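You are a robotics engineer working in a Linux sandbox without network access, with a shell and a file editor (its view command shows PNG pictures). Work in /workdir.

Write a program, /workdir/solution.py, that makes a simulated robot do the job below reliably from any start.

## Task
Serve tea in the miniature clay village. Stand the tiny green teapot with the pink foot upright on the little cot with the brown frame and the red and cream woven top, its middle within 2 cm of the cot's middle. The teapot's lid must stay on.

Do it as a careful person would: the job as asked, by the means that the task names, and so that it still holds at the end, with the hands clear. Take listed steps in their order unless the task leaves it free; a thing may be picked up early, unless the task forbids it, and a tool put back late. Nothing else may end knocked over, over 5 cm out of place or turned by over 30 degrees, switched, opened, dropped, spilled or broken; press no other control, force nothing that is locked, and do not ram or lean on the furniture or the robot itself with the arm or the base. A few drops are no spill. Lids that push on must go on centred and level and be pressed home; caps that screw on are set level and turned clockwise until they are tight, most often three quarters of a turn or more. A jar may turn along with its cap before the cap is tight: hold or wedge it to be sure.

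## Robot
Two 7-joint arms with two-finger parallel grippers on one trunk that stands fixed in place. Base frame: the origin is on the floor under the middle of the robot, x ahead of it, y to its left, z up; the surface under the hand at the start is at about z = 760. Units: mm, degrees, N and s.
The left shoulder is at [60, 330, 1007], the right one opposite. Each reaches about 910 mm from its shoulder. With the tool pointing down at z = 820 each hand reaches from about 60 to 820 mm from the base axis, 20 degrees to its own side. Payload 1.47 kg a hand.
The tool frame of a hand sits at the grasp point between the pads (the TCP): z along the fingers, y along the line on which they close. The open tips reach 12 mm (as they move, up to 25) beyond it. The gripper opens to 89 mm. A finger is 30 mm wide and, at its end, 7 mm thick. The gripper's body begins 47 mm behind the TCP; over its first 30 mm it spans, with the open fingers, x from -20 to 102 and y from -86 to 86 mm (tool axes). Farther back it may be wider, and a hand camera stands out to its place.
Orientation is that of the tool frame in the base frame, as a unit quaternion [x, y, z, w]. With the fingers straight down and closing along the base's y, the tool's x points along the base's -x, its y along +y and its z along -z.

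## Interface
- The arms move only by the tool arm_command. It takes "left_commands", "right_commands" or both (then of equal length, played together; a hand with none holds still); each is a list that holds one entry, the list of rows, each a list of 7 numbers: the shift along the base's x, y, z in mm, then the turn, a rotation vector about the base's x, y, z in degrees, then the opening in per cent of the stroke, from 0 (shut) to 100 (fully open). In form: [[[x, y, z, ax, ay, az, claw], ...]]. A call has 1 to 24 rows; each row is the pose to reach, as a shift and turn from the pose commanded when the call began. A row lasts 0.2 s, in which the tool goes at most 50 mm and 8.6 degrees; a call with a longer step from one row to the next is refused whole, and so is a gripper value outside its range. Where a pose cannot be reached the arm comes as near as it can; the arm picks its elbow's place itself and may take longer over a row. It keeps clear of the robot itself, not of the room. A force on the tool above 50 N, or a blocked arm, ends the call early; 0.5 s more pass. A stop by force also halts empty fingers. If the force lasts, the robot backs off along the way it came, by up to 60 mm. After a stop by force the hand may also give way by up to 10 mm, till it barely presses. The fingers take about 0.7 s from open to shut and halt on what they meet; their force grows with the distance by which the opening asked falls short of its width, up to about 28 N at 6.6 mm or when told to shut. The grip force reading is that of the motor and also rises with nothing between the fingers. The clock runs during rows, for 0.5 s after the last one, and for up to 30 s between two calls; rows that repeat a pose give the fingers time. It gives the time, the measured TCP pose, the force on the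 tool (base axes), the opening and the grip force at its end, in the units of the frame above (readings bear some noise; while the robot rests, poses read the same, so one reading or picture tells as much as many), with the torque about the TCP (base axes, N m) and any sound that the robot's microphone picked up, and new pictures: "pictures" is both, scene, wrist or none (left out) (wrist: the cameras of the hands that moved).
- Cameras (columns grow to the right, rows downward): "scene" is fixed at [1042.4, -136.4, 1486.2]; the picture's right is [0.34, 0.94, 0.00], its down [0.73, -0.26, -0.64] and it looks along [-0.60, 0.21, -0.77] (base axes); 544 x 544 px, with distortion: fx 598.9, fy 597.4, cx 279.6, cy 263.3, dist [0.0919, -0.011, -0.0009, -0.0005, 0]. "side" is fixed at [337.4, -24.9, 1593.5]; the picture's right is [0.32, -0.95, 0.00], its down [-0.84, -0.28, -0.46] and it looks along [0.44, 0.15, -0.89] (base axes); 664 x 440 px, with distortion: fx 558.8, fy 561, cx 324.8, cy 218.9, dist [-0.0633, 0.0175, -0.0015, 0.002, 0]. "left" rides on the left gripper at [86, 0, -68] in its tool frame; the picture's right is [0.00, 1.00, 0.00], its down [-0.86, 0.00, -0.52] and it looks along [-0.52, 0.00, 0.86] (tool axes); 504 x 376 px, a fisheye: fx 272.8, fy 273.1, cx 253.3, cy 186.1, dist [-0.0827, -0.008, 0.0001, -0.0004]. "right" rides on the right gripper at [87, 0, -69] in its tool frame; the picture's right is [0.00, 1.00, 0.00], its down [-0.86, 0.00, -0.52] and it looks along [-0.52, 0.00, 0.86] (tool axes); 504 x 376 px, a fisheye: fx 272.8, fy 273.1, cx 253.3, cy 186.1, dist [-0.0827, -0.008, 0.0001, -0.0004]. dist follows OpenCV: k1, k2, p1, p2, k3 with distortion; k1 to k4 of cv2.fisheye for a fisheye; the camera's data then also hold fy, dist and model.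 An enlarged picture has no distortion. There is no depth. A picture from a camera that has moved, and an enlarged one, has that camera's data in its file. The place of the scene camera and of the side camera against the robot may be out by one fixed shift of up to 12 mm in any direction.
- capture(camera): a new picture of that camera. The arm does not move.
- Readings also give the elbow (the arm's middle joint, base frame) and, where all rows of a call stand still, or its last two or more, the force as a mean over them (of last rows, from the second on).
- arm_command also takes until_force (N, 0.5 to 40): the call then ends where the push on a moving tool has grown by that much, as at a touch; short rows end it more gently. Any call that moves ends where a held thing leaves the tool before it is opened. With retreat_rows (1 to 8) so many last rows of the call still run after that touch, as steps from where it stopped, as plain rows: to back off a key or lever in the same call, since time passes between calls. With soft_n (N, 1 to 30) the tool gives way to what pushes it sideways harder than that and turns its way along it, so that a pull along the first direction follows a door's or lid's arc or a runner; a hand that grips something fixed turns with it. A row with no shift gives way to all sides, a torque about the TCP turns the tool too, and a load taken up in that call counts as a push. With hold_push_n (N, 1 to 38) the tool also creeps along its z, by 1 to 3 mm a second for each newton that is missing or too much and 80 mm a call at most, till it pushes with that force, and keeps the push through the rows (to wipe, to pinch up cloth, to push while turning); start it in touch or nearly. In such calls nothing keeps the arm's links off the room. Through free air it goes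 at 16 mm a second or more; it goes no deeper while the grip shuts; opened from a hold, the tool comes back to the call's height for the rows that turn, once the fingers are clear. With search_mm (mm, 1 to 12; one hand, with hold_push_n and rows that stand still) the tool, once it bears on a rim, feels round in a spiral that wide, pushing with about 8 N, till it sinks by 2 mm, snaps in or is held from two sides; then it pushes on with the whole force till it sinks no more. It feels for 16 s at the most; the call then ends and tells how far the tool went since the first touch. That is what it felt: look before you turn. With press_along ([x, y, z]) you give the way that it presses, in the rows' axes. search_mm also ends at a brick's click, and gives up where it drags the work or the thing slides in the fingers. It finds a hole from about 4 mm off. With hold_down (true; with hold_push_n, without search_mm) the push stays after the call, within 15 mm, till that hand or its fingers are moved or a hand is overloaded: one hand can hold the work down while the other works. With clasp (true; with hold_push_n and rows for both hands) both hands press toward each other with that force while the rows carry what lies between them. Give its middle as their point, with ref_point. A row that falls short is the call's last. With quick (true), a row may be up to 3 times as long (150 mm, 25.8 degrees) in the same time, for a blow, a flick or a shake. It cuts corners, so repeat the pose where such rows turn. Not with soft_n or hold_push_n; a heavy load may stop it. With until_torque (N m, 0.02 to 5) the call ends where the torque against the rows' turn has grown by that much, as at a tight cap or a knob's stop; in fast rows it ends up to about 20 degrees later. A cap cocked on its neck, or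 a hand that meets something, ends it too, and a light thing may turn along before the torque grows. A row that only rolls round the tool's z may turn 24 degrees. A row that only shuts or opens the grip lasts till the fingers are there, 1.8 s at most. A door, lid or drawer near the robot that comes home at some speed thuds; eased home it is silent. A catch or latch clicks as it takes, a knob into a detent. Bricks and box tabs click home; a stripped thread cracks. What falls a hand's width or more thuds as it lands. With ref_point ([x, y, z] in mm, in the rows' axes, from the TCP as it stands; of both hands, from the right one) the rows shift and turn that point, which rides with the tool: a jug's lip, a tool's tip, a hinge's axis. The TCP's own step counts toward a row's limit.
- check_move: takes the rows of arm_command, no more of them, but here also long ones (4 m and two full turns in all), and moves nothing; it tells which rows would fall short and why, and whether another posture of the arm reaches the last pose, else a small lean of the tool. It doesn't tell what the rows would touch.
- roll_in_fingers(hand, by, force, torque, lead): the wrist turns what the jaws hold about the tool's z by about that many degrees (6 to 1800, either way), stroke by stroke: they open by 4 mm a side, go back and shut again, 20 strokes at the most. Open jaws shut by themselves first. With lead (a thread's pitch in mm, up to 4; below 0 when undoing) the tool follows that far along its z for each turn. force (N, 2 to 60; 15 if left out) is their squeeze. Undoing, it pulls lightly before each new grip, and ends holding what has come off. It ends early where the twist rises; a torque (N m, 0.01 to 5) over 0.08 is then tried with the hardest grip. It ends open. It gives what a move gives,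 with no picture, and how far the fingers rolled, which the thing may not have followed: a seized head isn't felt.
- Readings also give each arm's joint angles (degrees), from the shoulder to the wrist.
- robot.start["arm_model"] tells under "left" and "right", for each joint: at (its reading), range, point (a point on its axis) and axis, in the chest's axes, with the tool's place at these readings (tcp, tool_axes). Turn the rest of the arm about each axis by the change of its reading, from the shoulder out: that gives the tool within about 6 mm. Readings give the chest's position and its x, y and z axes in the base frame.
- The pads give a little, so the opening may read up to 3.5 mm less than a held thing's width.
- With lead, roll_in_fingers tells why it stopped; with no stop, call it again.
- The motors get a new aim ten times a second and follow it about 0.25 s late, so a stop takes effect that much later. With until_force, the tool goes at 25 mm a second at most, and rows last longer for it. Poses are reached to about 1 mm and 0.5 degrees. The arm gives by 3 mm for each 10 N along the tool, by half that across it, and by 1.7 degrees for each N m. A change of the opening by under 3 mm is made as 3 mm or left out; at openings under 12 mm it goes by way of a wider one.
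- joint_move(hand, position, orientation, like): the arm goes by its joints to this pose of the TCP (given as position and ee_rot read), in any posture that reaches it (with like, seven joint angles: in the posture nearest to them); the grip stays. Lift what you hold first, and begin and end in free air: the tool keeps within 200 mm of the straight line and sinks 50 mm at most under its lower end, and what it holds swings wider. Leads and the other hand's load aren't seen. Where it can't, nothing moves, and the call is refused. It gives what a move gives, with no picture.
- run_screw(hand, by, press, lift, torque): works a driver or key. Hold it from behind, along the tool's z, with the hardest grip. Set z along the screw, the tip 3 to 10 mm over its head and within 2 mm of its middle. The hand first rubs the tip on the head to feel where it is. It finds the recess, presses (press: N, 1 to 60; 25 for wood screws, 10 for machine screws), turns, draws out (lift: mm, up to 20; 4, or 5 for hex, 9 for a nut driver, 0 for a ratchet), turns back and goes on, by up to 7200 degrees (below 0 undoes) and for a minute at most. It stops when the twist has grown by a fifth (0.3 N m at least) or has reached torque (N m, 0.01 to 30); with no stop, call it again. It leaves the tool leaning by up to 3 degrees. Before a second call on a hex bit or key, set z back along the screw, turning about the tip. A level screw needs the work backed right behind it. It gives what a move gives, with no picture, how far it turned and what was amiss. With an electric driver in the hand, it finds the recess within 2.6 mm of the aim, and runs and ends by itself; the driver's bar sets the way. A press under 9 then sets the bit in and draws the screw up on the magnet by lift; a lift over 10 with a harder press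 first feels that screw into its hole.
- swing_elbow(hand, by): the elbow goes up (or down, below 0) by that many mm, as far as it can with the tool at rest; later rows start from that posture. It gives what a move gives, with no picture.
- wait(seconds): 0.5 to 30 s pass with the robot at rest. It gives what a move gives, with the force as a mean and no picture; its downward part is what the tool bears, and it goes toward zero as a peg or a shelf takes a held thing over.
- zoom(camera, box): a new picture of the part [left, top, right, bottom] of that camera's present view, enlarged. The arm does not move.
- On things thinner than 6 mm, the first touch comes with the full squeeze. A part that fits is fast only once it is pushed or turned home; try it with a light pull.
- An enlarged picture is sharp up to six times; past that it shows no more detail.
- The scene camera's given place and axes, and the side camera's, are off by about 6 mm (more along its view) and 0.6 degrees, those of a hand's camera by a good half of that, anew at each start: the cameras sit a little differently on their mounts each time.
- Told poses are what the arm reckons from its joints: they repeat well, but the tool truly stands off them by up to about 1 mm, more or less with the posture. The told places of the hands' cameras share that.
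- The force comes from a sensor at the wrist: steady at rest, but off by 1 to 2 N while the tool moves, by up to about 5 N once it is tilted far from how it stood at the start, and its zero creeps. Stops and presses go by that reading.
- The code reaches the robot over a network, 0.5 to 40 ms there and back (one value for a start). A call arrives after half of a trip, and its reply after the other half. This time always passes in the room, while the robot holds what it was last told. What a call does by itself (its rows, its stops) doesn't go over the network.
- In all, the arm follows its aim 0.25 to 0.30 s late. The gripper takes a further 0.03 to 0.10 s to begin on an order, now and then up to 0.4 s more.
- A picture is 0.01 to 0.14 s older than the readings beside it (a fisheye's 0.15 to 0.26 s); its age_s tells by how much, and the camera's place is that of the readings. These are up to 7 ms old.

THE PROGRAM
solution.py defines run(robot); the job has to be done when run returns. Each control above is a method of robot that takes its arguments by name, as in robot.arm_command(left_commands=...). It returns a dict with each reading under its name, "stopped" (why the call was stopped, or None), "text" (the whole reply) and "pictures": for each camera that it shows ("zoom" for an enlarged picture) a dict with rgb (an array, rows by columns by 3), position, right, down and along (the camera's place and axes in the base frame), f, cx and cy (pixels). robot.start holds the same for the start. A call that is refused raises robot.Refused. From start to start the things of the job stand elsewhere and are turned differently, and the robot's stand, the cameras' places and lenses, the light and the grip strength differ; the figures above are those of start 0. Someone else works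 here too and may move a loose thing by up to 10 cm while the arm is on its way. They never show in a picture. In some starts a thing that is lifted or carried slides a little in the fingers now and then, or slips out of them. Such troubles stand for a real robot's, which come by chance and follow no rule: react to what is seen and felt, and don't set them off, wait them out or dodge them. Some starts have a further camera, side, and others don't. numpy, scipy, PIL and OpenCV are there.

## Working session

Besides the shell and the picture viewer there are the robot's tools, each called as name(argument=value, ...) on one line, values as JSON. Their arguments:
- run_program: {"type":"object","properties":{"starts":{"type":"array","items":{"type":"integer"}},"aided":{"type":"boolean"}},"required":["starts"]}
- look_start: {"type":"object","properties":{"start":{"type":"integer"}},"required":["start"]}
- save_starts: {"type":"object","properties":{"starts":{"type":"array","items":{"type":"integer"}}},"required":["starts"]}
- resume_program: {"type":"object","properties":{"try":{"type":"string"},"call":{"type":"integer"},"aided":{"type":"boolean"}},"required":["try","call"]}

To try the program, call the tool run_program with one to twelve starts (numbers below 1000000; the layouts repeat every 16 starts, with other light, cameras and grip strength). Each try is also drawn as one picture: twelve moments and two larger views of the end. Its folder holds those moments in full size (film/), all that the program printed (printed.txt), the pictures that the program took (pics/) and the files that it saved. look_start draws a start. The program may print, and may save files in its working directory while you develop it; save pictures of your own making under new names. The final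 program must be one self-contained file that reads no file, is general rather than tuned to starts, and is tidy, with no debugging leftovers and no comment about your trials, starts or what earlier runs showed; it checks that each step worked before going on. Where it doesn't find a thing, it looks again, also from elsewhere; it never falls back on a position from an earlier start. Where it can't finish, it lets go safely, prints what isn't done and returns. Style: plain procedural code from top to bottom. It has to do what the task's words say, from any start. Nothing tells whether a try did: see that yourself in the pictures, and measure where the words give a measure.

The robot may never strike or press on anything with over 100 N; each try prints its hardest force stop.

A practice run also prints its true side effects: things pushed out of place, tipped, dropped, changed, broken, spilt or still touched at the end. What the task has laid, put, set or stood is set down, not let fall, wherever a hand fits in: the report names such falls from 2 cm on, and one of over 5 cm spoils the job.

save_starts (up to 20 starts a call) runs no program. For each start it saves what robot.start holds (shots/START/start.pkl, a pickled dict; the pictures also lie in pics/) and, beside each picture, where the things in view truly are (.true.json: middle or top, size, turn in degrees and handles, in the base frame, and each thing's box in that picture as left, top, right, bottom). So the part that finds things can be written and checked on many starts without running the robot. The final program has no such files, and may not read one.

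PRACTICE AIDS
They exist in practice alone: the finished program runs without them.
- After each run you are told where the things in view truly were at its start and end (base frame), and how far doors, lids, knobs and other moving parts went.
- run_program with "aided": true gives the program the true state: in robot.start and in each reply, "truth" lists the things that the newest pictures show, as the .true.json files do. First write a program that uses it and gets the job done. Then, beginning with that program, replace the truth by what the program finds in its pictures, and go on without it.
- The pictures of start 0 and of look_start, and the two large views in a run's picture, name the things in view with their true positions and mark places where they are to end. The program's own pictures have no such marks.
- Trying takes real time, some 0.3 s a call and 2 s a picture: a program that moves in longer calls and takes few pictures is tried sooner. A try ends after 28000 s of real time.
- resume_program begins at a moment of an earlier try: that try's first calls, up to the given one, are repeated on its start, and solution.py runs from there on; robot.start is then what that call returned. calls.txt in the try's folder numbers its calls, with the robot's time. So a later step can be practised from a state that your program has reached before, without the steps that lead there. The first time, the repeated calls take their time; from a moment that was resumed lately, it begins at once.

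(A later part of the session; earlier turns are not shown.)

```bash
cd /workdir && wc -l dev/main.py && cat dev/main.py | sed -n 1,330p
```

```text
743 dev/main.py
"""Stand the little clay teapot upright on the woven cot.

The hands lean forward with their cameras on top, so that the cameras look down between the
fingers. The fingers' lowest corners take the teapot by its belly, just above the foot and clear
of the lid. A hand's place is given as a stance (x, y, z, heading, lean), where x, y, z is the
place at which the foot of a held teapot would be.
"""
import cv2
import numpy as np
from scipy import ndimage
from scipy.spatial.transform import Rotation

UP = np.array([0.0, 0.0, 1.0])
TABLE = 760.0
COT_TOP = TABLE + 15.3
SIDES = {"left": 1, "right": -1}

# Colours as (red - green, green - blue) over the brightness; the bare table is (0, 0).
PINK, GREEN, CORAL = (0.51, -0.22), (0.07, 0.25), (0.33, 0.03)
BROWN, WEAVE = (0.24, 0.10), (0.14, 0.05)

FINGER_CORNER = np.array([-15.0, 0.0, 25.0])  # tool frame
GRIP_HEIGHT = 8.0  # of that corner over the underside of the foot
OPEN, GRIP = 42.0, 15.0  # per cent; GRIP is narrower than the belly but wider than the lid
CARRY = TABLE + 27.0  # clears the cot's posts
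MAP_X, MAP_Y = np.arange(300.0, 1020.0, 3.0), np.arange(-560.0, 560.0, 3.0)


class Unfinished(Exception):
    """The job can't be taken any further."""


# ---------------------------------------------------------------- shapes

def grid(xs, ys, z):
    x, y = np.meshgrid(xs, ys, indexing="ij")
    return np.stack([x, y, np.full(x.shape, float(z))], -1)


def yawed(degrees):
    return Rotation.from_euler("z", degrees, degrees=True)


def resample(line, step):
    line = np.asarray(line, float)
    run_length = np.r_[0, np.cumsum(np.linalg.norm(np.diff(line, axis=0), axis=1))]
    at = np.linspace(0, run_length[-1], int(run_length[-1] / step) + 2)
    return np.column_stack([np.interp(at, run_length, column) for column in line.T])


def lathe(profile):
    """Points on the surface that a (radius, height) profile sweeps round the z axis."""
    rings = []
    for radius, height in resample(profile, 0.3):
        a = np.linspace(0, 2 * np.pi, int(20 * radius) + 4)
        rings.append(np.column_stack([radius * np.cos(a), radius * np.sin(a), np.full(len(a), height)]))
    return np.vstack(rings)


def tube(line):
    """Points on a rod along a line of (x, y, z, radius)."""
    k = np.arange(120) + 0.5
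    z = 1 - k / 60
    ball = np.column_stack([np.sqrt(1 - z * z) * np.cos(2.4 * k), np.sqrt(1 - z * z) * np.sin(2.4 * k), z])
    return np.vstack([row[:3] + row[3] * ball for row in resample(line, 0.5)])


def shape(parts, **sizes):
    """A model from (name, colour, points) parts; label 0 is the table round it."""
    return dict(sizes,
                names=["table"] + [name for name, _, _ in parts],
                palette=np.array([(0, 0)] + [colour for _, colour, _ in parts], np.float32),
                points=np.vstack([points for _, _, points in parts]),
                labels=np.concatenate([np.full(len(part[2]), k + 1) for k, part in enumerate(parts)]))


def teapot_shape():
    """Origin under the middle of the foot, spout along x."""
    spout = [(7.5, 0, 9.5, 2.6), (11, 0, 13, 2.8), (13, 0, 17, 2.2), (15, 0, 20, 1.6), (18, 0, 22, 1.1)]
    handle = [(-8, 0, 10, 1.2), (-12, 0, 10.5, 1.2), (-13.7, 0, 16, 1.2), (-12, 0, 21, 1.2), (-8, 0, 21, 1.2)]
    return shape([
        ("foot", PINK, lathe([(9, 0), (11.3, 1.2), (12, 3.2), (11.2, 5.2), (8.5, 6.4), (4, 6)])),
        ("belly", GREEN, lathe([(4, 6), (6.8, 8.5), (8, 12), (8.2, 15), (7.8, 18), (7, 20.3)])),
        ("rim", CORAL, lathe([(7, 20.2), (8.3, 21.2), (8.2, 22.4), (7, 23.1), (6.1, 22.6)])),
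        ("lid", GREEN, lathe([(6.1, 22.8), (6.1, 24.6), (4.6, 25.8), (4.6, 27), (3, 28.3), (1.2, 28.9)])),
        ("knob", PINK, lathe([(1.2, 28.9), (1.5, 30.2), (1, 31.6), (0, 32)])),
        ("spout", GREEN, tube(spout)),
        ("handle", GREEN, tube(handle)),
    ], name="teapot", middle=14.0, radius=26.0, pixel=0.4, blur=0.5, border=1.5, period=360)


def cot_shape():
    """Origin on the table under the middle, long side along x."""
    corners = [(27, 15), (-27, 15), (-27, -15), (27, -15)]
    return shape([
        ("posts", BROWN, np.vstack([tube([(x, y, 2, 2), (x, y, 16.5, 2.4)]) for x, y in corners])),
        ("frame", BROWN, tube([(x, y, 13, 1.7) for x, y in corners + corners[:1]])),
        ("weave", WEAVE, grid(np.arange(-24, 24.1, 0.5), np.arange(-15, 15.1, 0.5), 15).reshape(-1, 3)),
    ], name="cot", middle=14.0, radius=44.0, pixel=0.8, blur=1.4, border=5.0, period=180)


def hand_shape():
    """Tool-frame points on the underside of the half open hand: fingers, links, body and its box."""
    strips = [([(15, 25), (-15, 25), (-15, 8)], 26), ([(-15, 8), (-15, -10)], 30), ([(-18, -10), (-20, -50)], 56),
              ([(-20, -50), (-38, -120), (-45, -200)], 52), ([(-30, -76), (-57, -78), (-57, -122)], 18)]
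    return np.array([(x, y, z) for line, half in strips for x, z in resample(line, 6)
                     for y in np.linspace(-half, half, half // 3)])


TEAPOT, COT, HAND = teapot_shape(), cot_shape(), hand_shape()


# ---------------------------------------------------------------- reading pictures

def project(picture, points):
    """Pixels of base-frame points; what the lens can't see lands far outside the picture."""
    rays = np.asarray(points, float) - picture["position"]
    x, y, z = (rays @ np.asarray(picture[axis]) for axis in ("right", "down", "along"))
    side = np.hypot(x, y) + 1e-9
    angle = np.arctan2(side, z)
    k = picture.get("dist")
    a, b, widest = x / np.maximum(z, 1), y / np.maximum(z, 1), 1.15
    if picture.get("model") == "fisheye":
        bent = angle * (1 + k[0] * angle**2 + k[1] * angle**4 + k[2] * angle**6 + k[3] * angle**8)
        a, b, widest = x / side * bent, y / side * bent, 1.0
    elif k is not None:
        r2 = a * a + b * b
        radial = 1 + k[0] * r2 + k[1] * r2**2 + k[4] * r2**3
        a, b, widest = (a * radial + 2 * k[2] * a * b + k[3] * (r2 + 2 * a * a),
                        b * radial + 2 * k[3] * a * b + k[2] * (r2 + 2 * b * b), 0.85)
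    pixels = np.stack([picture["f"] * a + picture["cx"], picture.get("fy", picture["f"]) * b + picture["cy"]], -1)
    return np.where((angle < widest)[..., None], pixels, -1000.0)


def sample(picture, points, blur=0.0):
    """The picture's colours at a 2-D array of points, black where it doesn't show them."""
    rgb = picture["rgb"].astype(np.float32)
    if blur > 0.4:
        rgb = cv2.GaussianBlur(rgb, (0, 0), blur)
    pixels = project(picture, points).astype(np.float32)
    return cv2.remap(rgb, pixels[..., 0], pixels[..., 1], cv2.INTER_LINEAR)


def table_colour(picture):
    """The colour that the bare table has in this picture, which stands for white."""
    rgb = sample(picture, grid(np.arange(520, 860, 6), np.arange(-330, 330, 6), TABLE)).reshape(-1, 3)
    rgb = rgb[rgb.sum(1) > 0]
    if len(rgb) < 50:
        rgb = picture["rgb"].reshape(-1, 3)
    brightness = rgb.sum(1)
    return np.maximum(np.median(rgb[brightness >= 0.6 * np.percentile(brightness, 75)], axis=0), 1.0)


def read_colours(picture, points, blur=0.0):
    """Chroma at the points, and where they show something black (a finger, or nothing at all)."""
    rgb = (sample(picture, points, blur) / picture["white"]).astype(np.float32)
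    chroma = (rgb[..., :2] - rgb[..., 1:]) / (rgb.sum(-1, keepdims=True) + 0.15)
    black = (rgb.max(-1) < 0.5) & (np.linalg.norm(chroma, axis=-1) < 0.14)
    return chroma, black


def likeness(chroma, colour):
    """From 0 to 1: how nearly the chroma has the hue of a colour, and is strong enough to tell."""
    size = np.linalg.norm(colour)
    strength = np.linalg.norm(chroma, axis=-1)
    hue = chroma @ np.asarray(colour) / (size * strength + 1e-6)
    return np.clip((hue - 0.78) / 0.15, 0, 1) * np.clip(3 * strength / size - 0.5, 0, 1)


def painted_out(picture, model, thing, colour):
    """A copy of the picture with a thing painted over."""
    pixels = project(picture, yawed(thing["yaw"]).apply(model["points"][::20]) + thing["spot"])
    pixels = pixels[pixels[:, 0] > -1000]
    rgb = np.ascontiguousarray(picture["rgb"]).copy()
    if len(pixels):
        outline = cv2.convexHull(np.rint(pixels).astype(np.int32))
        colour = [float(value) for value in colour]
        cv2.fillConvexPoly(rgb, outline, colour)
        cv2.polylines(rgb, [outline], True, colour, 7)
    return dict(picture, rgb=rgb)


def facing_plane(picture, model, spot, half):
    """A square of points through the model's middle that faces the camera, and its axes."""
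    middle = spot + model["middle"] * UP
    along = middle - picture["position"]
    along /= np.linalg.norm(along)
    across = np.cross(picture["down"], along)
    across /= np.linalg.norm(across)
    down = np.cross(along, across)
    steps = np.arange(-half, half + 1) * model["pixel"]
    return middle + steps[None, :, None] * across + steps[:, None, None] * down, np.array([down, across, along])


def render(picture, model, spot, turn, axes):
    """Which part of the model the camera would see at each point of the facing plane."""
    half = int(model["radius"] / model["pixel"])
    sight = spot + model["middle"] * UP - picture["position"]
    rays = (turn.apply(model["points"] - model["middle"] * UP) + sight) @ axes.T
    order = np.argsort(-rays[:, 2])
    cells = np.rint(rays[order, :2] / rays[order, 2:] * np.linalg.norm(sight) / model["pixel"]).astype(int)
    cells = np.clip(cells + half, 0, 2 * half)
    labels = np.zeros((2 * half + 1, 2 * half + 1), np.uint8)
    labels[cells[:, 0], cells[:, 1]] = model["labels"][order]
    return labels


def match(picture, model, spot, turns, span, least_shown=0.7):
    """Slide the model over the picture in each turn, up to span mm from spot, leaving out what is black.

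    Returns the best correlation, the model's origin there (as high as spot) and the index of the turn.
    """
    eye, pixel = picture["position"], model["pixel"]
    half = int(model["radius"] / pixel)
    plane, axes = facing_plane(picture, model, spot, half + int(span / pixel))
    source_pixel = np.linalg.norm(spot - eye) / picture["f"]
    chroma, black = read_colours(picture, plane, model["blur"] / source_pixel)
    shown = (~black).astype(np.float32)
    chroma *= shown[..., None]
    energy = (chroma**2).sum(-1)
    blur = np.hypot(model["blur"], 0.7 * source_pixel) / pixel
    border = cv2.getStructuringElement(cv2.MORPH_ELLIPSE, (2 * int(model["border"] / pixel) + 1,) * 2)
    best = (-1.0, spot, 0)
    for index, turn in enumerate(turns):
        labels = render(picture, model, spot, turn, axes)
        mask = cv2.dilate((labels > 0).astype(np.float32), border)
        image = cv2.GaussianBlur(model["palette"][labels], (0, 0), blur) * mask[..., None]
        own = (image**2).sum(-1)
        least = least_shown * own.sum()
        seen = np.maximum(cv2.matchTemplate(energy, mask, cv2.TM_CCORR), 0.2 * least)
        expected = np.maximum(cv2.matchTemplate(shown, own, cv2.TM_CCORR), least)
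        score = cv2.matchTemplate(chroma, image, cv2.TM_CCORR) / np.sqrt(seen * expected)
        row, column = np.unravel_index(score.argmax(), score.shape)
        if score[row, column] > best[0]:
            ray = plane[row + half, column + half] - eye
            middle = eye + ray * (spot[2] + model["middle"] - eye[2]) / ray[2]
            best = (float(score[row, column]), middle - model["middle"] * UP, index)
    return best


def part_colours(picture, model, spot, turn):
    """The chroma that the picture shows on each part of the model."""
    plane, axes = facing_plane(picture, model, spot, int(model["radius"] / model["pixel"]))
    chroma, black = read_colours(picture, plane, 1.0)
    labels = render(picture, model, spot, turn, axes)
    return {name: chroma[(labels == label) & ~black] for label, name in enumerate(model["names"])}


def share(chroma, colour):
    return float(likeness(chroma, colour).mean()) if len(chroma) else 0.0


def recognise(picture, model, spot, span, least_shown=0.7):
    """The thing standing upright near spot (its spot and yaw), or None if the picture doesn't show it."""
    yaws = np.arange(0, model["period"], 15.0)
    _, spot, index = match(picture, model, spot, [yawed(yaw) for yaw in yaws], span, least_shown)
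    yaws = yaws[index] + np.arange(-9, 10, 3.0)
    score, spot, index = match(picture, model, spot, [yawed(yaw) for yaw in yaws], 4, least_shown)
    parts = part_colours(picture, model, spot, yawed(yaws[index]))
    thing = {"spot": spot, "yaw": yaws[index], "eye": picture["position"]}
    if model is TEAPOT:
        thing["lid_on"] = share(parts["knob"], PINK) > 0.2 and share(parts["lid"], GREEN) > 0.5
        green = np.vstack([parts["belly"], parts["lid"], parts["spout"]])
        genuine = score > 0.86 and share(parts["foot"], PINK) > 0.6 and share(green, GREEN) > 0.5
        LOG("pot", score, spot, yaws[index], share(parts["foot"], PINK), share(green, GREEN), share(parts["knob"], PINK), share(parts["lid"], GREEN), genuine)
    else:
        redness = parts["weave"] @ np.array([1.0, -1.0])
        cream, red = np.percentile(redness, [20, 85]) if len(redness) > 100 else (0, 0)
        genuine = score > 0.8 and red - cream > 0.1 and cream < 0.35 * red
        LOG("cot", score, spot, yaws[index], cream, red, len(redness), genuine)
    return thing if genuine else None


def candidates(picture, model):
    """Places on the table whose colours hint at the model, the likeliest first."""
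    points = grid(np.arange(380, 1020, 2), np.arange(-520, 520, 2), TABLE + model["middle"])
    chroma, _ = read_colours(picture, points)
    if model is TEAPOT:
        pink, green = (ndimage.gaussian_filter(likeness(chroma, colour), 4) for colour in (PINK, GREEN))
        hint = np.sqrt(pink * green)
    else:
        warm = likeness(chroma, WEAVE)
        hint = ndimage.gaussian_filter(warm, 5) - 1.5 * ndimage.gaussian_filter(warm, 18)
    peaks = (hint == ndimage.maximum_filter(hint, 15)) & (hint > 0.015)
    spots = points[peaks][np.argsort(-hint[peaks])][:20] - model["middle"] * UP
    turns = [yawed(yaw) for yaw in range(0, 180, 180 if model is TEAPOT else 30)]
    fits = sorted((match(picture, model, spot, turns, 14) for spot in spots), key=lambda fit: -fit[0])
    return [spot for score, spot, _ in fits if score > 0.6]


def height_map(pictures, leave_out):
    """How high things may stand over the table: what is coloured or black in all the pictures."""
    levels = np.arange(3.0, 100.0, 4.0)
    filled = np.ones((len(levels), len(MAP_X), len(MAP_Y)), bool)
    shown = np.zeros_like(filled)
    for picture in pictures:
        for model, thing in leave_out:
            picture = painted_out(picture, model, thing, picture["white"])
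        for k, level in enumerate(levels):
            points = grid(MAP_X, MAP_Y, TABLE + level)
            chroma, black = read_colours(picture, points)
            coloured = np.linalg.norm(chroma, axis=-1) > 0.13
            filled[k] &= coloured | black
            shown[k] |= coloured
    labels, _ = ndimage.label(filled)
    standing = np.intersect1d(labels[:3], labels[filled & shown])
    heights = (np.isin(labels, standing) * levels[:, None, None]).max(0)
    return ndimage.maximum_filter(heights, 5)


def camera_shift(picture, position, rotation, width):
    """How far a hand's camera sits off its told place (tool axes), from where it shows the fingertips."""
    across, ahead = np.arange(-38, 38, 0.2), np.arange(2, 42, 0.2)
    upper_face = grid(across, ahead, 15)[..., [2, 0, 1]]
    brightness = sample(picture, upper_face @ rotation.as_matrix().T + position).mean(-1)
    dark, light = np.percentile(brightness, [3, 60])
    labels, _ = ndimage.label(brightness < (dark + light) / 2)
    corners = []
    for side in (-1, 1):
        roots = labels[np.abs(across - side * (width / 2 + 3)) < 6, 0]
        if not roots.any():
            return None
        finger = labels == np.bincount(roots[roots > 0]).argmax()
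        length = np.where(finger, ahead, 0).max(1)
        tip = np.median(length[length > length.max() - 1.5])
        end = finger[:, (ahead > tip - 12) & (ahead < tip - 3)]
        if not end.any():
            return None
        corners.append((15, side * np.median(np.where(end, side * across[:, None], -99).max(0)), tip))
    first, second = np.array(corners)
```

```bash
cd /workdir && sed -n 331,800p dev/main.py; cat dev/hooks.py; cat dev/build.sh
```

```text
    told = rotation.inv().apply(picture["position"] - position)
    scale = (width + 13.2) / max(second[1] - first[1], 1)
    shift = np.array([15, 0, 24]) - scale * ((first + second) / 2 - told) - told
    LOG("shift", shift, first[2] - second[2])
    return shift if abs(first[2] - second[2]) < 2 and np.linalg.norm(shift) < 18 else None


# ---------------------------------------------------------------- planning

def stance_at(spot, heading, lean, up=0.0, back=0.0):
    return np.r_[spot + up * UP - yawed(heading).apply([back, 0, 0]), heading, lean]


def tool_pose(stance):
    rotation = Rotation.from_euler("ZYX", [stance[3], -stance[4], 180], degrees=True)
    return stance[:3] + GRIP_HEIGHT * UP - rotation.apply(FINGER_CORNER), rotation


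def spare_reach(hand, stance):
    """How many mm the arm has left before it is stretched out."""
    position, rotation = tool_pose(stance)
    flange = rotation.inv().apply(position - [60, 330 * SIDES[hand], 1007]) - [0, 0, 247]
    return 649 - np.hypot(flange[2], np.hypot(flange[0], flange[1]) - 76)


def crowding(heights, stance, holding=False):
    """By how many mm the hand at this stance would have to rise to stay well clear of other things."""
    position, rotation = tool_pose(stance)
    points = rotation.apply(HAND) + position
    if holding:
        points = np.vstack([points, grid(np.arange(-14, 15, 7), np.arange(-14, 15, 7), 0).reshape(-1, 3) + stance[:3]])
    rows = np.clip(np.searchsorted(MAP_X, points[:, 0]), 0, len(MAP_X) - 1)
    columns = np.clip(np.searchsorted(MAP_Y, points[:, 1]), 0, len(MAP_Y) - 1)
    below = heights[rows, columns]
    return float(np.max(np.where(below > 0, TABLE + below + 4 - points[:, 2], 0), initial=0))


def best_heading(hand, spot, lean, heights, axis, slack):
    """Cost and heading of the stance at spot that is in reach, clear of things and most nearly along axis."""
    outward = np.degrees(np.arctan2(spot[1] - 330 * SIDES[hand], spot[0] - 60))
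    options = [(np.inf, outward)]
    for heading in outward + np.arange(-45, 46, 3):
        stance = stance_at(spot, heading, lean)
        spare = spare_reach(hand, stance)
        askew = abs((heading - axis + 90) % 180 - 90)
        if spare > 7 and askew < 3 * slack:
            cost = (askew / slack)**2 + max(0, 20 - spare) / 8 + crowding(heights, stance) / 3
            options.append((cost + abs(heading - outward) / 100, heading))
    return min(options)


def plan_grasp(teapot, cot, heights):
    """Hand, heading and lean: along the spout, and with a hand that also reaches the cot if there is one."""
    options = []
    for hand in SIDES:
        for lean in (40, 44, 48, 52, 56, 60):
            cost, heading = best_heading(hand, teapot["spot"], lean, heights["grasp"], teapot["yaw"], 19)
            onward, _ = best_heading(hand, np.r_[cot["spot"][:2], COT_TOP], lean, heights["carry"], heading, 90)
            options.append((cost + min(onward, 8) + ((lean - 46) / 10)**2, hand, heading, lean))
    cost, hand, heading, lean = min(options)
    LOG("plan", cost, hand, heading, lean, crowding(heights["grasp"], stance_at(teapot["spot"], heading, lean)), spare_reach(hand, stance_at(teapot["spot"], heading, lean)))
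    if cost == np.inf:
        raise Unfinished("neither hand can get a safe hold of the teapot")
    return hand, heading, lean


def bare_spot(heights, cot):
    """A free place on the table, in the middle where both hands reach it."""
    room = 3 * ndimage.distance_transform_edt(heights == 0)
    points = grid(MAP_X, MAP_Y, TABLE)
    room = np.minimum(room, np.linalg.norm(points - cot["spot"], axis=-1) - 35)
    merit = np.minimum(room, 80) - 0.3 * np.linalg.norm(points - [660, 0, TABLE], axis=-1)
    return points[np.unravel_index(merit.argmax(), merit.shape)]


def seated(teapot, cot):
    """The teapot's place along its line of sight: on the cot where that falls on it, else on the table."""
    eye = teapot["eye"] - TEAPOT["middle"] * UP
    ray = teapot["spot"] - eye
    on_cot, on_table = (eye + ray * (level - eye[2]) / ray[2] for level in (COT_TOP, TABLE))
    offset = yawed(-cot["yaw"]).apply(on_cot - cot["spot"])
    return dict(teapot, spot=on_cot if abs(offset[0]) < 28 and abs(offset[1]) < 17 else on_table)


def apart(first, second):
    return float(np.linalg.norm(first[:2] - second[:2]))


# ---------------------------------------------------------------- moving

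def measured_pose(job, hand):
    return np.array(job["now"][hand + "_position"], float), Rotation.from_quat(job["now"][hand + "_ee_rot"])


def measured_stance(job, hand):
    position, rotation = measured_pose(job, hand)
    heading, pitch, _ = rotation.as_euler("ZYX", degrees=True)
    return np.r_[position + rotation.apply(FINGER_CORNER) - GRIP_HEIGHT * UP, heading, -pitch]


def send(job, hand, rows, **stops):
    """Run the rows; True if they ran to their end."""
    rows = [[float(value) for value in row] for row in rows]
    job["now"] = job["robot"].arm_command(**{hand + "_commands": [rows]}, **stops)
    return not job["now"]["stopped"]


def glide(job, hand, goal, step=30.0, **stops):
    """Go straight to a stance, easing in and out, at about step mm a row; False if stopped on the way."""
    start = measured_stance(job, hand)
    length = max(np.linalg.norm(goal[:3] - start[:3]), 6 * np.linalg.norm(goal[3:] - start[3:]))
    shares = np.linspace(0, 1, int(length / step) + 3)[1:]
    shares = np.r_[(1 - np.cos(np.pi * shares)) / 2, 1]
    for first in range(0, len(shares), 24):
        position, rotation = measured_pose(job, hand)
        poses = [tool_pose(start + part * (goal - start)) for part in shares[first:first + 24]]
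        rows = [[*(p - position), *(r * rotation.inv()).as_rotvec(degrees=True), job["claw"][hand]] for p, r in poses]
        if not send(job, hand, rows, **stops):
            return False
    return True


def arrive(job, hand, goal, step=30.0, **stops):
    """Glide to a stance and trim what is left; True once the hand is there."""
    for _ in range(3):
        if not glide(job, hand, goal, step, **stops):
            return False
        error = np.abs(measured_stance(job, hand) - goal).max()
        if error < 0.9:
            break
    return error < 2.0


def rise_to(job, hand, level, step=15.0):
    stance = measured_stance(job, hand)
    return stance[2] > level - 1 or glide(job, hand, np.r_[stance[:2], level, stance[3:]], step)


def swing(job, hand, goal):
    """Go to a stance high over the table by the joints."""
    position, rotation = tool_pose(goal)
    job["now"] = job["robot"].joint_move(hand=hand, position=position.tolist(), orientation=rotation.as_quat().tolist())


def set_fingers(job, hand, claw, rows):
    openings = np.linspace(job["claw"][hand], claw, rows + 1)[1:]
    job["claw"][hand] = claw
    send(job, hand, [[0, 0, 0, 0, 0, 0, opening] for opening in [*openings, claw]])


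def holding(job, hand):
    return job["claw"][hand] == GRIP and 15 < job["now"][hand + "_grip_width"] < 27


def lower_to_touch(job, hand, lowest):
    """Creep down until something bears the load; False if nothing has by the lowest level."""
    touched_at = np.inf
    for _ in range(12):
        level = measured_stance(job, hand)[2]
        if level < lowest + 1:
            break
        rows = [[0, 0, -down, 0, 0, 0, job["claw"][hand]] for down in np.arange(1.0, min(level - lowest + 1, 24.5))]
        if not send(job, hand, rows, until_force=2.5):
            level = measured_stance(job, hand)[2]
            if not holding(job, hand):
                break
            if touched_at - level < 1.0:
                return True
            touched_at = level
    return False


def let_go(job, hand):
    set_fingers(job, hand, OPEN, 5)
    rise_to(job, hand, measured_stance(job, hand)[2] + 45, 8.0)


# ---------------------------------------------------------------- looking

def calibrated(job, camera, picture):
    position = np.array(picture["position"], float)
    if camera in job["shift"]:
        position += measured_pose(job, camera)[1].apply(job["shift"][camera])
    return dict(picture, position=position)


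def look(job, camera):
    picture = calibrated(job, camera, job["robot"].capture(camera=camera)["pictures"][camera])
    return dict(picture, white=table_colour(picture))


def look_closely(job, camera, model, spot, span, picture=None):
    """An enlarged picture of the surroundings of spot, or None if the camera doesn't show it."""
    picture = picture or look(job, camera)
    size = np.array(picture["rgb"].shape[1::-1])
    pixel = project(picture, spot + model["middle"] * UP)
    if (pixel < 0).any() or (pixel > size).any():
        return None
    half = int(np.clip(picture["f"] * (model["radius"] + span) / np.linalg.norm(spot - picture["position"]), 30, 170))
    corner = np.clip(pixel - half, 0, size - 2 * half).astype(int)
    reply = job["robot"].zoom(camera=camera, box=[*corner.tolist(), *(corner + 2 * half).tolist()])
    return dict(calibrated(job, camera, reply["pictures"]["zoom"]), white=picture["white"])


def check(job, camera, model, spot, span, picture=None):
    """The thing, if the camera shows it within span mm of spot."""
    enlarged = look_closely(job, camera, model, spot, span, picture)
    return enlarged and recognise(enlarged, model, spot, span)


def search(job, model, pictures=None):
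    """Look for the thing with one camera after the other."""
    for camera in job["cameras"]:
        picture = (pictures or {}).get(camera) or look(job, camera)
        for spot in candidates(picture, model)[:3]:
            thing = check(job, camera, model, spot, 12, picture)
            if thing:
                return thing
    return None


def lookout(hand, number=0):
    x, y, z, heading, lean = [(490, 260, 975, -35, 52), (600, 200, 930, -20, 45), (520, 330, 950, 0, 45)][number]
    return np.array([x, y * SIDES[hand], z, heading * SIDES[hand], lean], float)


def withdraw(job, hand, number=0):
    goal = lookout(hand, number)
    if np.abs(measured_stance(job, hand) - goal).max() > 5:
        rise_to(job, hand, TABLE + 120)
        if not glide(job, hand, goal):
            raise Unfinished("the %s hand was stopped on its way back" % hand)


def get_ready(job, hand):
    """Bring a hand to its lookout, and find out there how its camera sits on it."""
    swing(job, hand, lookout(hand))
    set_fingers(job, hand, OPEN, 2)
    for aside in (0, 50, -50, 100):
        if aside:
            glide(job, hand, lookout(hand) + [0, aside, 0, 0, 0])
        shift = camera_shift(look(job, hand), *measured_pose(job, hand), job["now"][hand + "_grip_width"])
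        if shift is not None:
            job["shift"][hand] = shift
            return
    raise Unfinished("the %s camera doesn't show its fingertips clearly" % hand)


def survey(job):
    """Find the teapot and the cot, and map what else stands about."""
    for number in range(3):
        for hand in SIDES:
            withdraw(job, hand, number)
        pictures = {hand: look(job, hand) for hand in SIDES}
        teapot, cot = search(job, TEAPOT, pictures), search(job, COT, pictures)
        if teapot and cot:
            break
    else:
        raise Unfinished("the cot is not to be seen" if teapot else "the teapot is not to be seen standing upright")
    teapot = seated(teapot, cot)
    heights = {"carry": height_map(pictures.values(), [(TEAPOT, teapot), (COT, cot)])}
    on_table = teapot["spot"][2] < TABLE + 1
    heights["grasp"] = height_map(pictures.values(), [(TEAPOT, teapot)]) if on_table else heights["carry"]
    KEEP("survey", pictures=pictures, teapot=teapot, cot=cot, heights=heights)
    for hand in SIDES:
        withdraw(job, hand)
    return teapot, cot, heights


def held_teapot(job, hand, yaw):
    """Where the teapot sits in the fingers: its offset along the heading and its forward tilt, and a picture."""
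    stance = measured_stance(job, hand)
    picture = look_closely(job, hand, COT, stance[:3], 6)
    yaws = stance[3] + yaw + np.arange(-40, 41, 10)
    _, spot, index = match(picture, TEAPOT, stance[:3], [yawed(value) for value in yaws], 12, 0.4)
    sideways = yawed(stance[3]).apply([0, 1, 0])
    tilts = np.arange(-36, 37, 3.0)
    turns = [Rotation.from_rotvec(tilt * sideways, degrees=True) * yawed(yaws[index]) for tilt in tilts]
    score, spot, best = match(picture, TEAPOT, spot, turns, 6, 0.4)
    LOG("held", score, yawed(-stance[3]).apply(spot - stance[:3]), yaws[index] - stance[3], tilts[best])
    return {"spot": spot, "yaw": yaws[index], "tilt": tilts[best], "seen": score > 0.75}, picture


# ---------------------------------------------------------------- the job

def pick_up(job, hand, teapot, cot, heading, lean):
    """Close in on the teapot, looking at each stage, and take it; None if it has moved or isn't held."""
    planned = teapot["spot"]
    for up, back, span in ((120, 50, 30), (42, 15, 10)):
        goal = stance_at(teapot["spot"], heading, lean, up, back)
        if not glide(job, hand, goal, 25):
            return None
        teapot = check(job, hand, TEAPOT, teapot["spot"], span)
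        if not teapot:
            return None
        teapot = seated(teapot, cot)
        if apart(teapot["spot"], planned) > 22:
            return None
    if not arrive(job, hand, stance_at(teapot["spot"], heading, lean, 28), 10):
        return None
    for _ in range(2):
        teapot = check(job, hand, TEAPOT, teapot["spot"], 8)
        if not teapot or apart(teapot["spot"], measured_stance(job, hand)) > 5:
            return None
        if not arrive(job, hand, stance_at(teapot["spot"], heading, lean), 7):
            return None
    set_fingers(job, hand, GRIP, 6)
    return teapot if holding(job, hand) else None


def carry(job, hand, goal, heights):
    """Take the teapot to over goal, no higher than the way there calls for."""
    start = measured_stance(job, hand)
    start[2] = goal[2] = CARRY
    extra = max(crowding(heights, stance, True) for stance in np.linspace(start, goal, 25))
    LOG("carry", extra)
    if not rise_to(job, hand, CARRY + extra, 6):
        return False
    if not glide(job, hand, goal + [0, 0, extra, 0, 0], 14):
        return False
    goal[2] += crowding(heights, goal, True)
    return (extra < 2 or glide(job, hand, goal, 10)) and holding(job, hand)


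def put_on_cot(job, hand, teapot, cot, heights):
    """Bring the teapot over the cot and lower it till the cot bears it; False if that didn't come about."""
    lean = measured_stance(job, hand)[4]
    yaw = teapot["yaw"] - measured_stance(job, hand)[3]
    for _ in range(4):
        top = np.r_[cot["spot"][:2], COT_TOP]
        cost, heading = best_heading(hand, top, lean, heights, cot["yaw"], 60)
        if cost == np.inf or not carry(job, hand, stance_at(top, heading, lean, back=60), heights):
            return False
        seen = check(job, hand, COT, cot["spot"], 22)
        if not seen:
            cot = search(job, COT)
            if not cot:
                return False
            continue
        cot = seen
        if not arrive(job, hand, stance_at(cot["spot"], heading, lean, CARRY - TABLE), 10):
            return False
        held, picture = held_teapot(job, hand, yaw)
        if not (held["seen"] and holding(job, hand)):
            return False
        beneath = recognise(painted_out(picture, TEAPOT, held, (0, 0, 0)), COT, cot["spot"], 12, 0.15)
        if not beneath or apart(beneath["spot"], cot["spot"]) > 6:
            continue
        if lower_to_touch(job, hand, COT_TOP - 5):
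            return True
        if not holding(job, hand):
            return False
    return False


def put_on_table(job, hand, cot, heights):
    """Stand the teapot on a free place, from where either hand can take it anew."""
    stance = measured_stance(job, hand)
    spot = bare_spot(heights, cot)
    _, heading = best_heading(hand, spot, stance[4], heights, stance[3], 90)
    if carry(job, hand, stance_at(spot, heading, stance[4]), heights):
        lower_to_touch(job, hand, TABLE - 5)


def served(job, hand, cot):
    """Draw the hand well clear and see whether the teapot stands in the middle of the cot."""
    stance = measured_stance(job, hand)
    glide(job, hand, stance_at(cot["spot"], stance[3], stance[4], 125, 45), 20)
    top = np.r_[cot["spot"][:2], COT_TOP]
    picture = look_closely(job, hand, COT, cot["spot"], 12)
    teapot = picture and recognise(picture, TEAPOT, top, 20)
    cot = teapot and recognise(painted_out(picture, TEAPOT, teapot, (0, 0, 0)), COT, cot["spot"], 12, 0.3)
    if not cot:
        return False
    if not teapot["lid_on"]:
        raise Unfinished("the teapot is on the cot, but its lid isn't on")
    LOG("served", apart(teapot["spot"], cot["spot"]))
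    return apart(teapot["spot"], cot["spot"]) < 10


def try_to_serve(job):
    teapot, cot, heights = survey(job)
    hand, heading, lean = plan_grasp(teapot, cot, heights)
    teapot = pick_up(job, hand, teapot, cot, heading, lean)
    placed = teapot and put_on_cot(job, hand, teapot, cot, heights["carry"])
    if not placed and holding(job, hand):
        put_on_table(job, hand, cot, heights["carry"])
    let_go(job, hand)
    return placed and served(job, hand, cot)


def give_up(job):
    """Set down whatever is held and open the fingers."""
    for hand in SIDES:
        if job["claw"][hand] == GRIP:
            lower_to_touch(job, hand, TABLE - 5)
            let_go(job, hand)


def run(robot):
    job = {"robot": robot, "now": robot.start, "claw": dict.fromkeys(SIDES, 100.0), "shift": {},
           "cameras": [name for name in ("left", "right", "scene", "side") if name in robot.start["pictures"]]}
    try:
        for hand in SIDES:
            get_ready(job, hand)
        for _ in range(6):
            if try_to_serve(job):
                print("The teapot stands on the cot with its lid on.")
                return
        raise Unfinished("the teapot doesn't stand in the middle of the cot")
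    except (Unfinished, robot.Refused) as reason:
        print("Not done:", reason)
        give_up(job)


import pickle as _pickle
_log = []
def _fmt(v):
    if isinstance(v, np.ndarray): return "[" + ",".join("%.1f" % x for x in v) + "]"
    if isinstance(v, (float, np.floating)): return "%.2f" % v
    return str(v)
def LOG(*a):
    with open("log.txt", "a") as f: f.write(" ".join(map(_fmt, a)) + "\n")
def KEEP(name, **kw):
    _log.append(1); _pickle.dump(kw, open("%s%d.pkl" % (name, len(_log)), "wb"))
class _Spy:
    def __init__(s, r): s.r, s.start, s.Refused, s.n, s.white = r, r.start, r.Refused, 0, None
    def __getattr__(s, name):
        def call(**kw):
            s.n += 1
            try: out = getattr(s.r, name)(**kw)
            except s.r.Refused as e: LOG("#%d" % s.n, name, "REFUSED", e); raise
            hand = kw.get("hand") or ("left" if "left_commands" in kw else "right" if "right_commands" in kw else None)
            tr = {t["name"]: t for t in out.get("truth", [])}
            t, c, l = tr.get("clay teapot"), tr.get("clay cot"), tr.get("clay teapot lid")
            tt = "TRUE %s %s %s %s" % (t and (t["centre"], t["yaw"], t["tilt"]), l and l["centre"], c and c["top"], c and c["yaw"]) if tr else ""
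            if hand: LOG("#%d" % s.n, name, hand, out["t"], measured_stance({"now": out}, hand), "w", out[hand + "_grip_width"], "F", out[hand + "_force"], out.get("sound", ""), (out["stopped"] or "")[:110])
            else: LOG("#%d" % s.n, name, kw.get("camera"), tt.replace(".0", ""))
            return out
        return call
_run = run
def run(robot):
    _run(_Spy(robot))
#!/bin/bash
cd /workdir
if [ "$1" = final ]; then grep -v -E '^\s*(LOG|KEEP)\(' dev/main.py > solution.py; else cat dev/main.py dev/hooks.py $2 > solution.py; fi
python3 -c "import ast;ast.parse(open('solution.py').read())"
```

```bash
cd /workdir && sed -i 's/genuine = score > 0.8 and red - cream/genuine = score > 0.74 and red - cream/' dev/main.py && dev/build.sh dev && ls runs | tail -5
```

```text
009_start5
009_start6
009_start7
009_start8
009_start9
```

run_program(starts=[0])

```text
start 0: the program ran to its end; ended at 46 s after 39 calls; force stops 0; side effects: none; picture: runs/010_start0/film.png
truly, at the start (base frame, mm): clay teapot middle [804.0, -18.0, 771.0], turned -86.0 degrees; clay cot top [680.0, 161.0, 775.0], turned -90.0 degrees; clay charpai cot middle [680.0, 161.0, 770.0], turned -90.0 degrees; orange clay figurine middle [762.0, -133.0, 779.0], turned -90.0 degrees; clay ox middle [789.0, -127.0, 787.0], turned -90.0 degrees; clay teacup with pressed-on saucer middle [762.0, -254.0, 769.0], turned -78.0 degrees
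truly, at the end (base frame, mm): clay teapot middle [682.0, 160.0, 787.0], turned -77.0 degrees; clay cot top [680.0, 161.0, 775.0], turned -90.0 degrees; clay teapot lid middle [681.0, 162.0, 801.0], turned -77.0 degrees; clay charpai cot middle [680.0, 161.0, 770.0], turned -90.0 degrees; pea of soft clay middle [842.0, 236.0, 772.0]; white work tile middle [825.0, 310.0, 763.0], turned -90.0 degrees; pea of soft clay middle [843.0, 301.0, 771.0]; soft clay ball middle [874.0, 260.0, 779.0]; pea of soft clay middle [829.0, 384.0, 772.0]; soft clay ball middle [890.0, 310.0, 778.0]; soft clay slab middle [875.0, 365.0, 771.0]; pink clay figurine middle [912.0, 100.0, 783.0], turned -90.0 degrees; blue clay figurine middle [885.0, 34.0, 782.0], turned -90.0 degrees; clay doll middle [894.0, 17.0, 784.0], turned -90.0 degrees; acrylic roller middle [835.0, 450.0, 772.0], turned 0.0 degrees; clay rose middle [931.0, 67.0, 776.0], turned -90.0 degrees
truly, parts that move: clay house door turns from 0 (shut) to 100 (open) degrees: 38 at the start, 38 to 38 on the way, 38 at the end
The teapot stands on the cot with its lid on.
```

```bash
cd /workdir && cat runs/010_start0/log.txt; ls runs/010_start0 runs/010_start0/pics
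```

```text
#1 joint_move left 2.20 [489.8,260.7,975.3,-35.0,52.2] w 88.80 F [-0.6, 0.8, 1.4]  
#2 arm_command left 3.70 [490.2,259.4,975.2,-35.0,52.2] w 37.70 F [-0.6, 0.8, 1.5]  
#3 capture left 
shift [2.2,-1.3,-7.0] 0.60
#4 joint_move right 5.80 [489.8,-259.6,975.1,35.0,52.1] w 88.80 F [-2.1, 1.0, -1.7]  
#5 arm_command right 7.60 [489.9,-259.9,974.9,35.0,52.1] w 36.60 F [-1.8, 0.7, -1.7]  
#6 capture right 
shift [-0.0,0.1,0.2] 0.00
#7 capture left 
#8 capture right 
#9 zoom left 
pot 0.98 [804.2,-17.2,760.0] 273.00 0.96 0.86 0.71 0.91 True
#10 zoom left 
cot 0.97 [681.8,159.8,760.0] 90.00 -0.04 0.36 1927 True
plan 2.59 left -70.01 56 0.00 24.57
#11 arm_command left 14.20 [787.2,30.3,879.1,-69.4,55.8] w 37.70 F [-0.7, 0.4, 1.2]  
#12 capture left 
#13 zoom left 
pot 0.95 [803.7,-17.0,760.0] 273.00 0.88 0.86 0.82 0.88 True
#14 arm_command left 16.30 [798.0,-3.1,802.6,-70.5,56.1] w 37.70 F [-0.5, 0.3, 1.1]  
#15 capture left 
#16 zoom left 
pot 0.95 [804.2,-17.2,760.0] 273.00 0.86 0.87 0.86 0.90 True
#17 arm_command left 18.10 [804.6,-17.3,788.4,-70.5,56.1] w 37.70 F [-0.7, 0.5, 1.2]  
#18 capture left 
#19 zoom left 
pot 0.95 [804.2,-17.2,760.0] 273.00 0.84 0.87 0.89 0.91 True
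#20 arm_command left 20.20 [804.6,-16.7,759.6,-69.8,55.8] w 37.70 F [-0.7, 0.7, 1.2]  
#21 capture left 
#22 zoom left 
pot 0.96 [803.9,-17.4,760.0] 273.00 0.90 0.86 0.85 0.88 True
#23 arm_command left 21.60 [803.1,-17.6,759.7,-69.4,55.7] w 37.70 F [-0.8, 0.5, 1.3]  
#24 arm_command left 24.00 [803.3,-17.8,759.9,-70.0,56.1] w 18.10 F [-0.6, 0.5, 1.0]  
carry 4.00
#25 arm_command left 26.20 [803.5,-17.5,790.8,-70.1,55.8] w 18.10 F [-0.7, 0.4, 1.1]  
#26 arm_command left 31.10 [652.0,212.5,791.1,-60.5,56.2] w 18.10 F [-0.6, 0.7, 1.3]  
#27 arm_command left 32.30 [651.9,212.0,786.2,-60.0,56.1] w 18.10 F [-0.7, 0.5, 1.1]  
#28 capture left 
#29 zoom left 
cot 0.95 [681.3,160.6,760.0] 90.00 -0.03 0.31 2062 True
#30 arm_command left 34.70 [681.4,159.8,787.5,-60.3,56.1] w 18.10 F [-0.5, 0.9, 1.2]  
#31 capture left 
#32 zoom left 
held 0.89 [-0.4,0.4,0.0] 343.03 0.00
cot 0.93 [681.3,160.6,760.0] 87.00 -0.03 0.34 393 True
#33 arm_command left 38.70 [681.9,159.8,775.0,-60.4,56.3] w 18.10 F [-0.7, 0.6, 1.8]  stopped in row 16 (left hand): the force on the tool changed by as much as was asked; the commanded pose now l
#34 arm_command left 39.90 [682.0,159.9,775.0,-60.4,56.3] w 18.10 F [-0.4, 0.6, 1.8]  stopped in row 3 (left hand): the force on the tool changed by as much as was asked; the commanded pose now li
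#35 arm_command left 41.90 [681.8,160.0,774.8,-60.3,56.2] w 37.70 F [-0.4, 0.7, 1.3]  
#36 arm_command left 44.00 [681.2,160.5,820.0,-59.9,56.2] w 37.70 F [-0.5, 0.5, 1.2]  
#37 arm_command left 45.80 [659.4,198.7,884.6,-60.0,56.1] w 37.70 F [-0.6, 0.6, 1.2]  
#38 capture left 
#39 zoom left 
pot 0.94 [682.5,160.2,775.3] 282.00 0.91 0.87 0.86 0.88 True
cot 0.95 [681.8,159.8,760.0] 90.00 -0.03 0.35 1137 True
served 0.80
runs/010_start0:
calls.txt
film
film.png
log.txt
pics
printed.txt
solution.py
survey1.pkl

runs/010_start0/pics:
000_left.json
000_left.png
000_right.json
000_right.png
000_scene.json
000_scene.png
000_side.json
000_side.png
003_left.json
003_left.png
007_right.json
007_right.png
008_left.json
008_left.png
009_right.json
009_right.png
010_zoom.json
010_zoom.png
011_zoom.json
011_zoom.png
014_left.json
014_left.png
015_zoom.json
015_zoom.png
017_left.json
017_left.png
018_zoom.json
018_zoom.png
020_left.json
020_left.png
021_zoom.json
021_zoom.png
024_left.json
024_left.png
025_zoom.json
025_zoom.png
033_left.json
033_left.png
034_zoom.json
034_zoom.png
036_left.json
036_left.png
037_zoom.json
037_zoom.png
045_left.json
045_left.png
046_zoom.json
046_zoom.png
```

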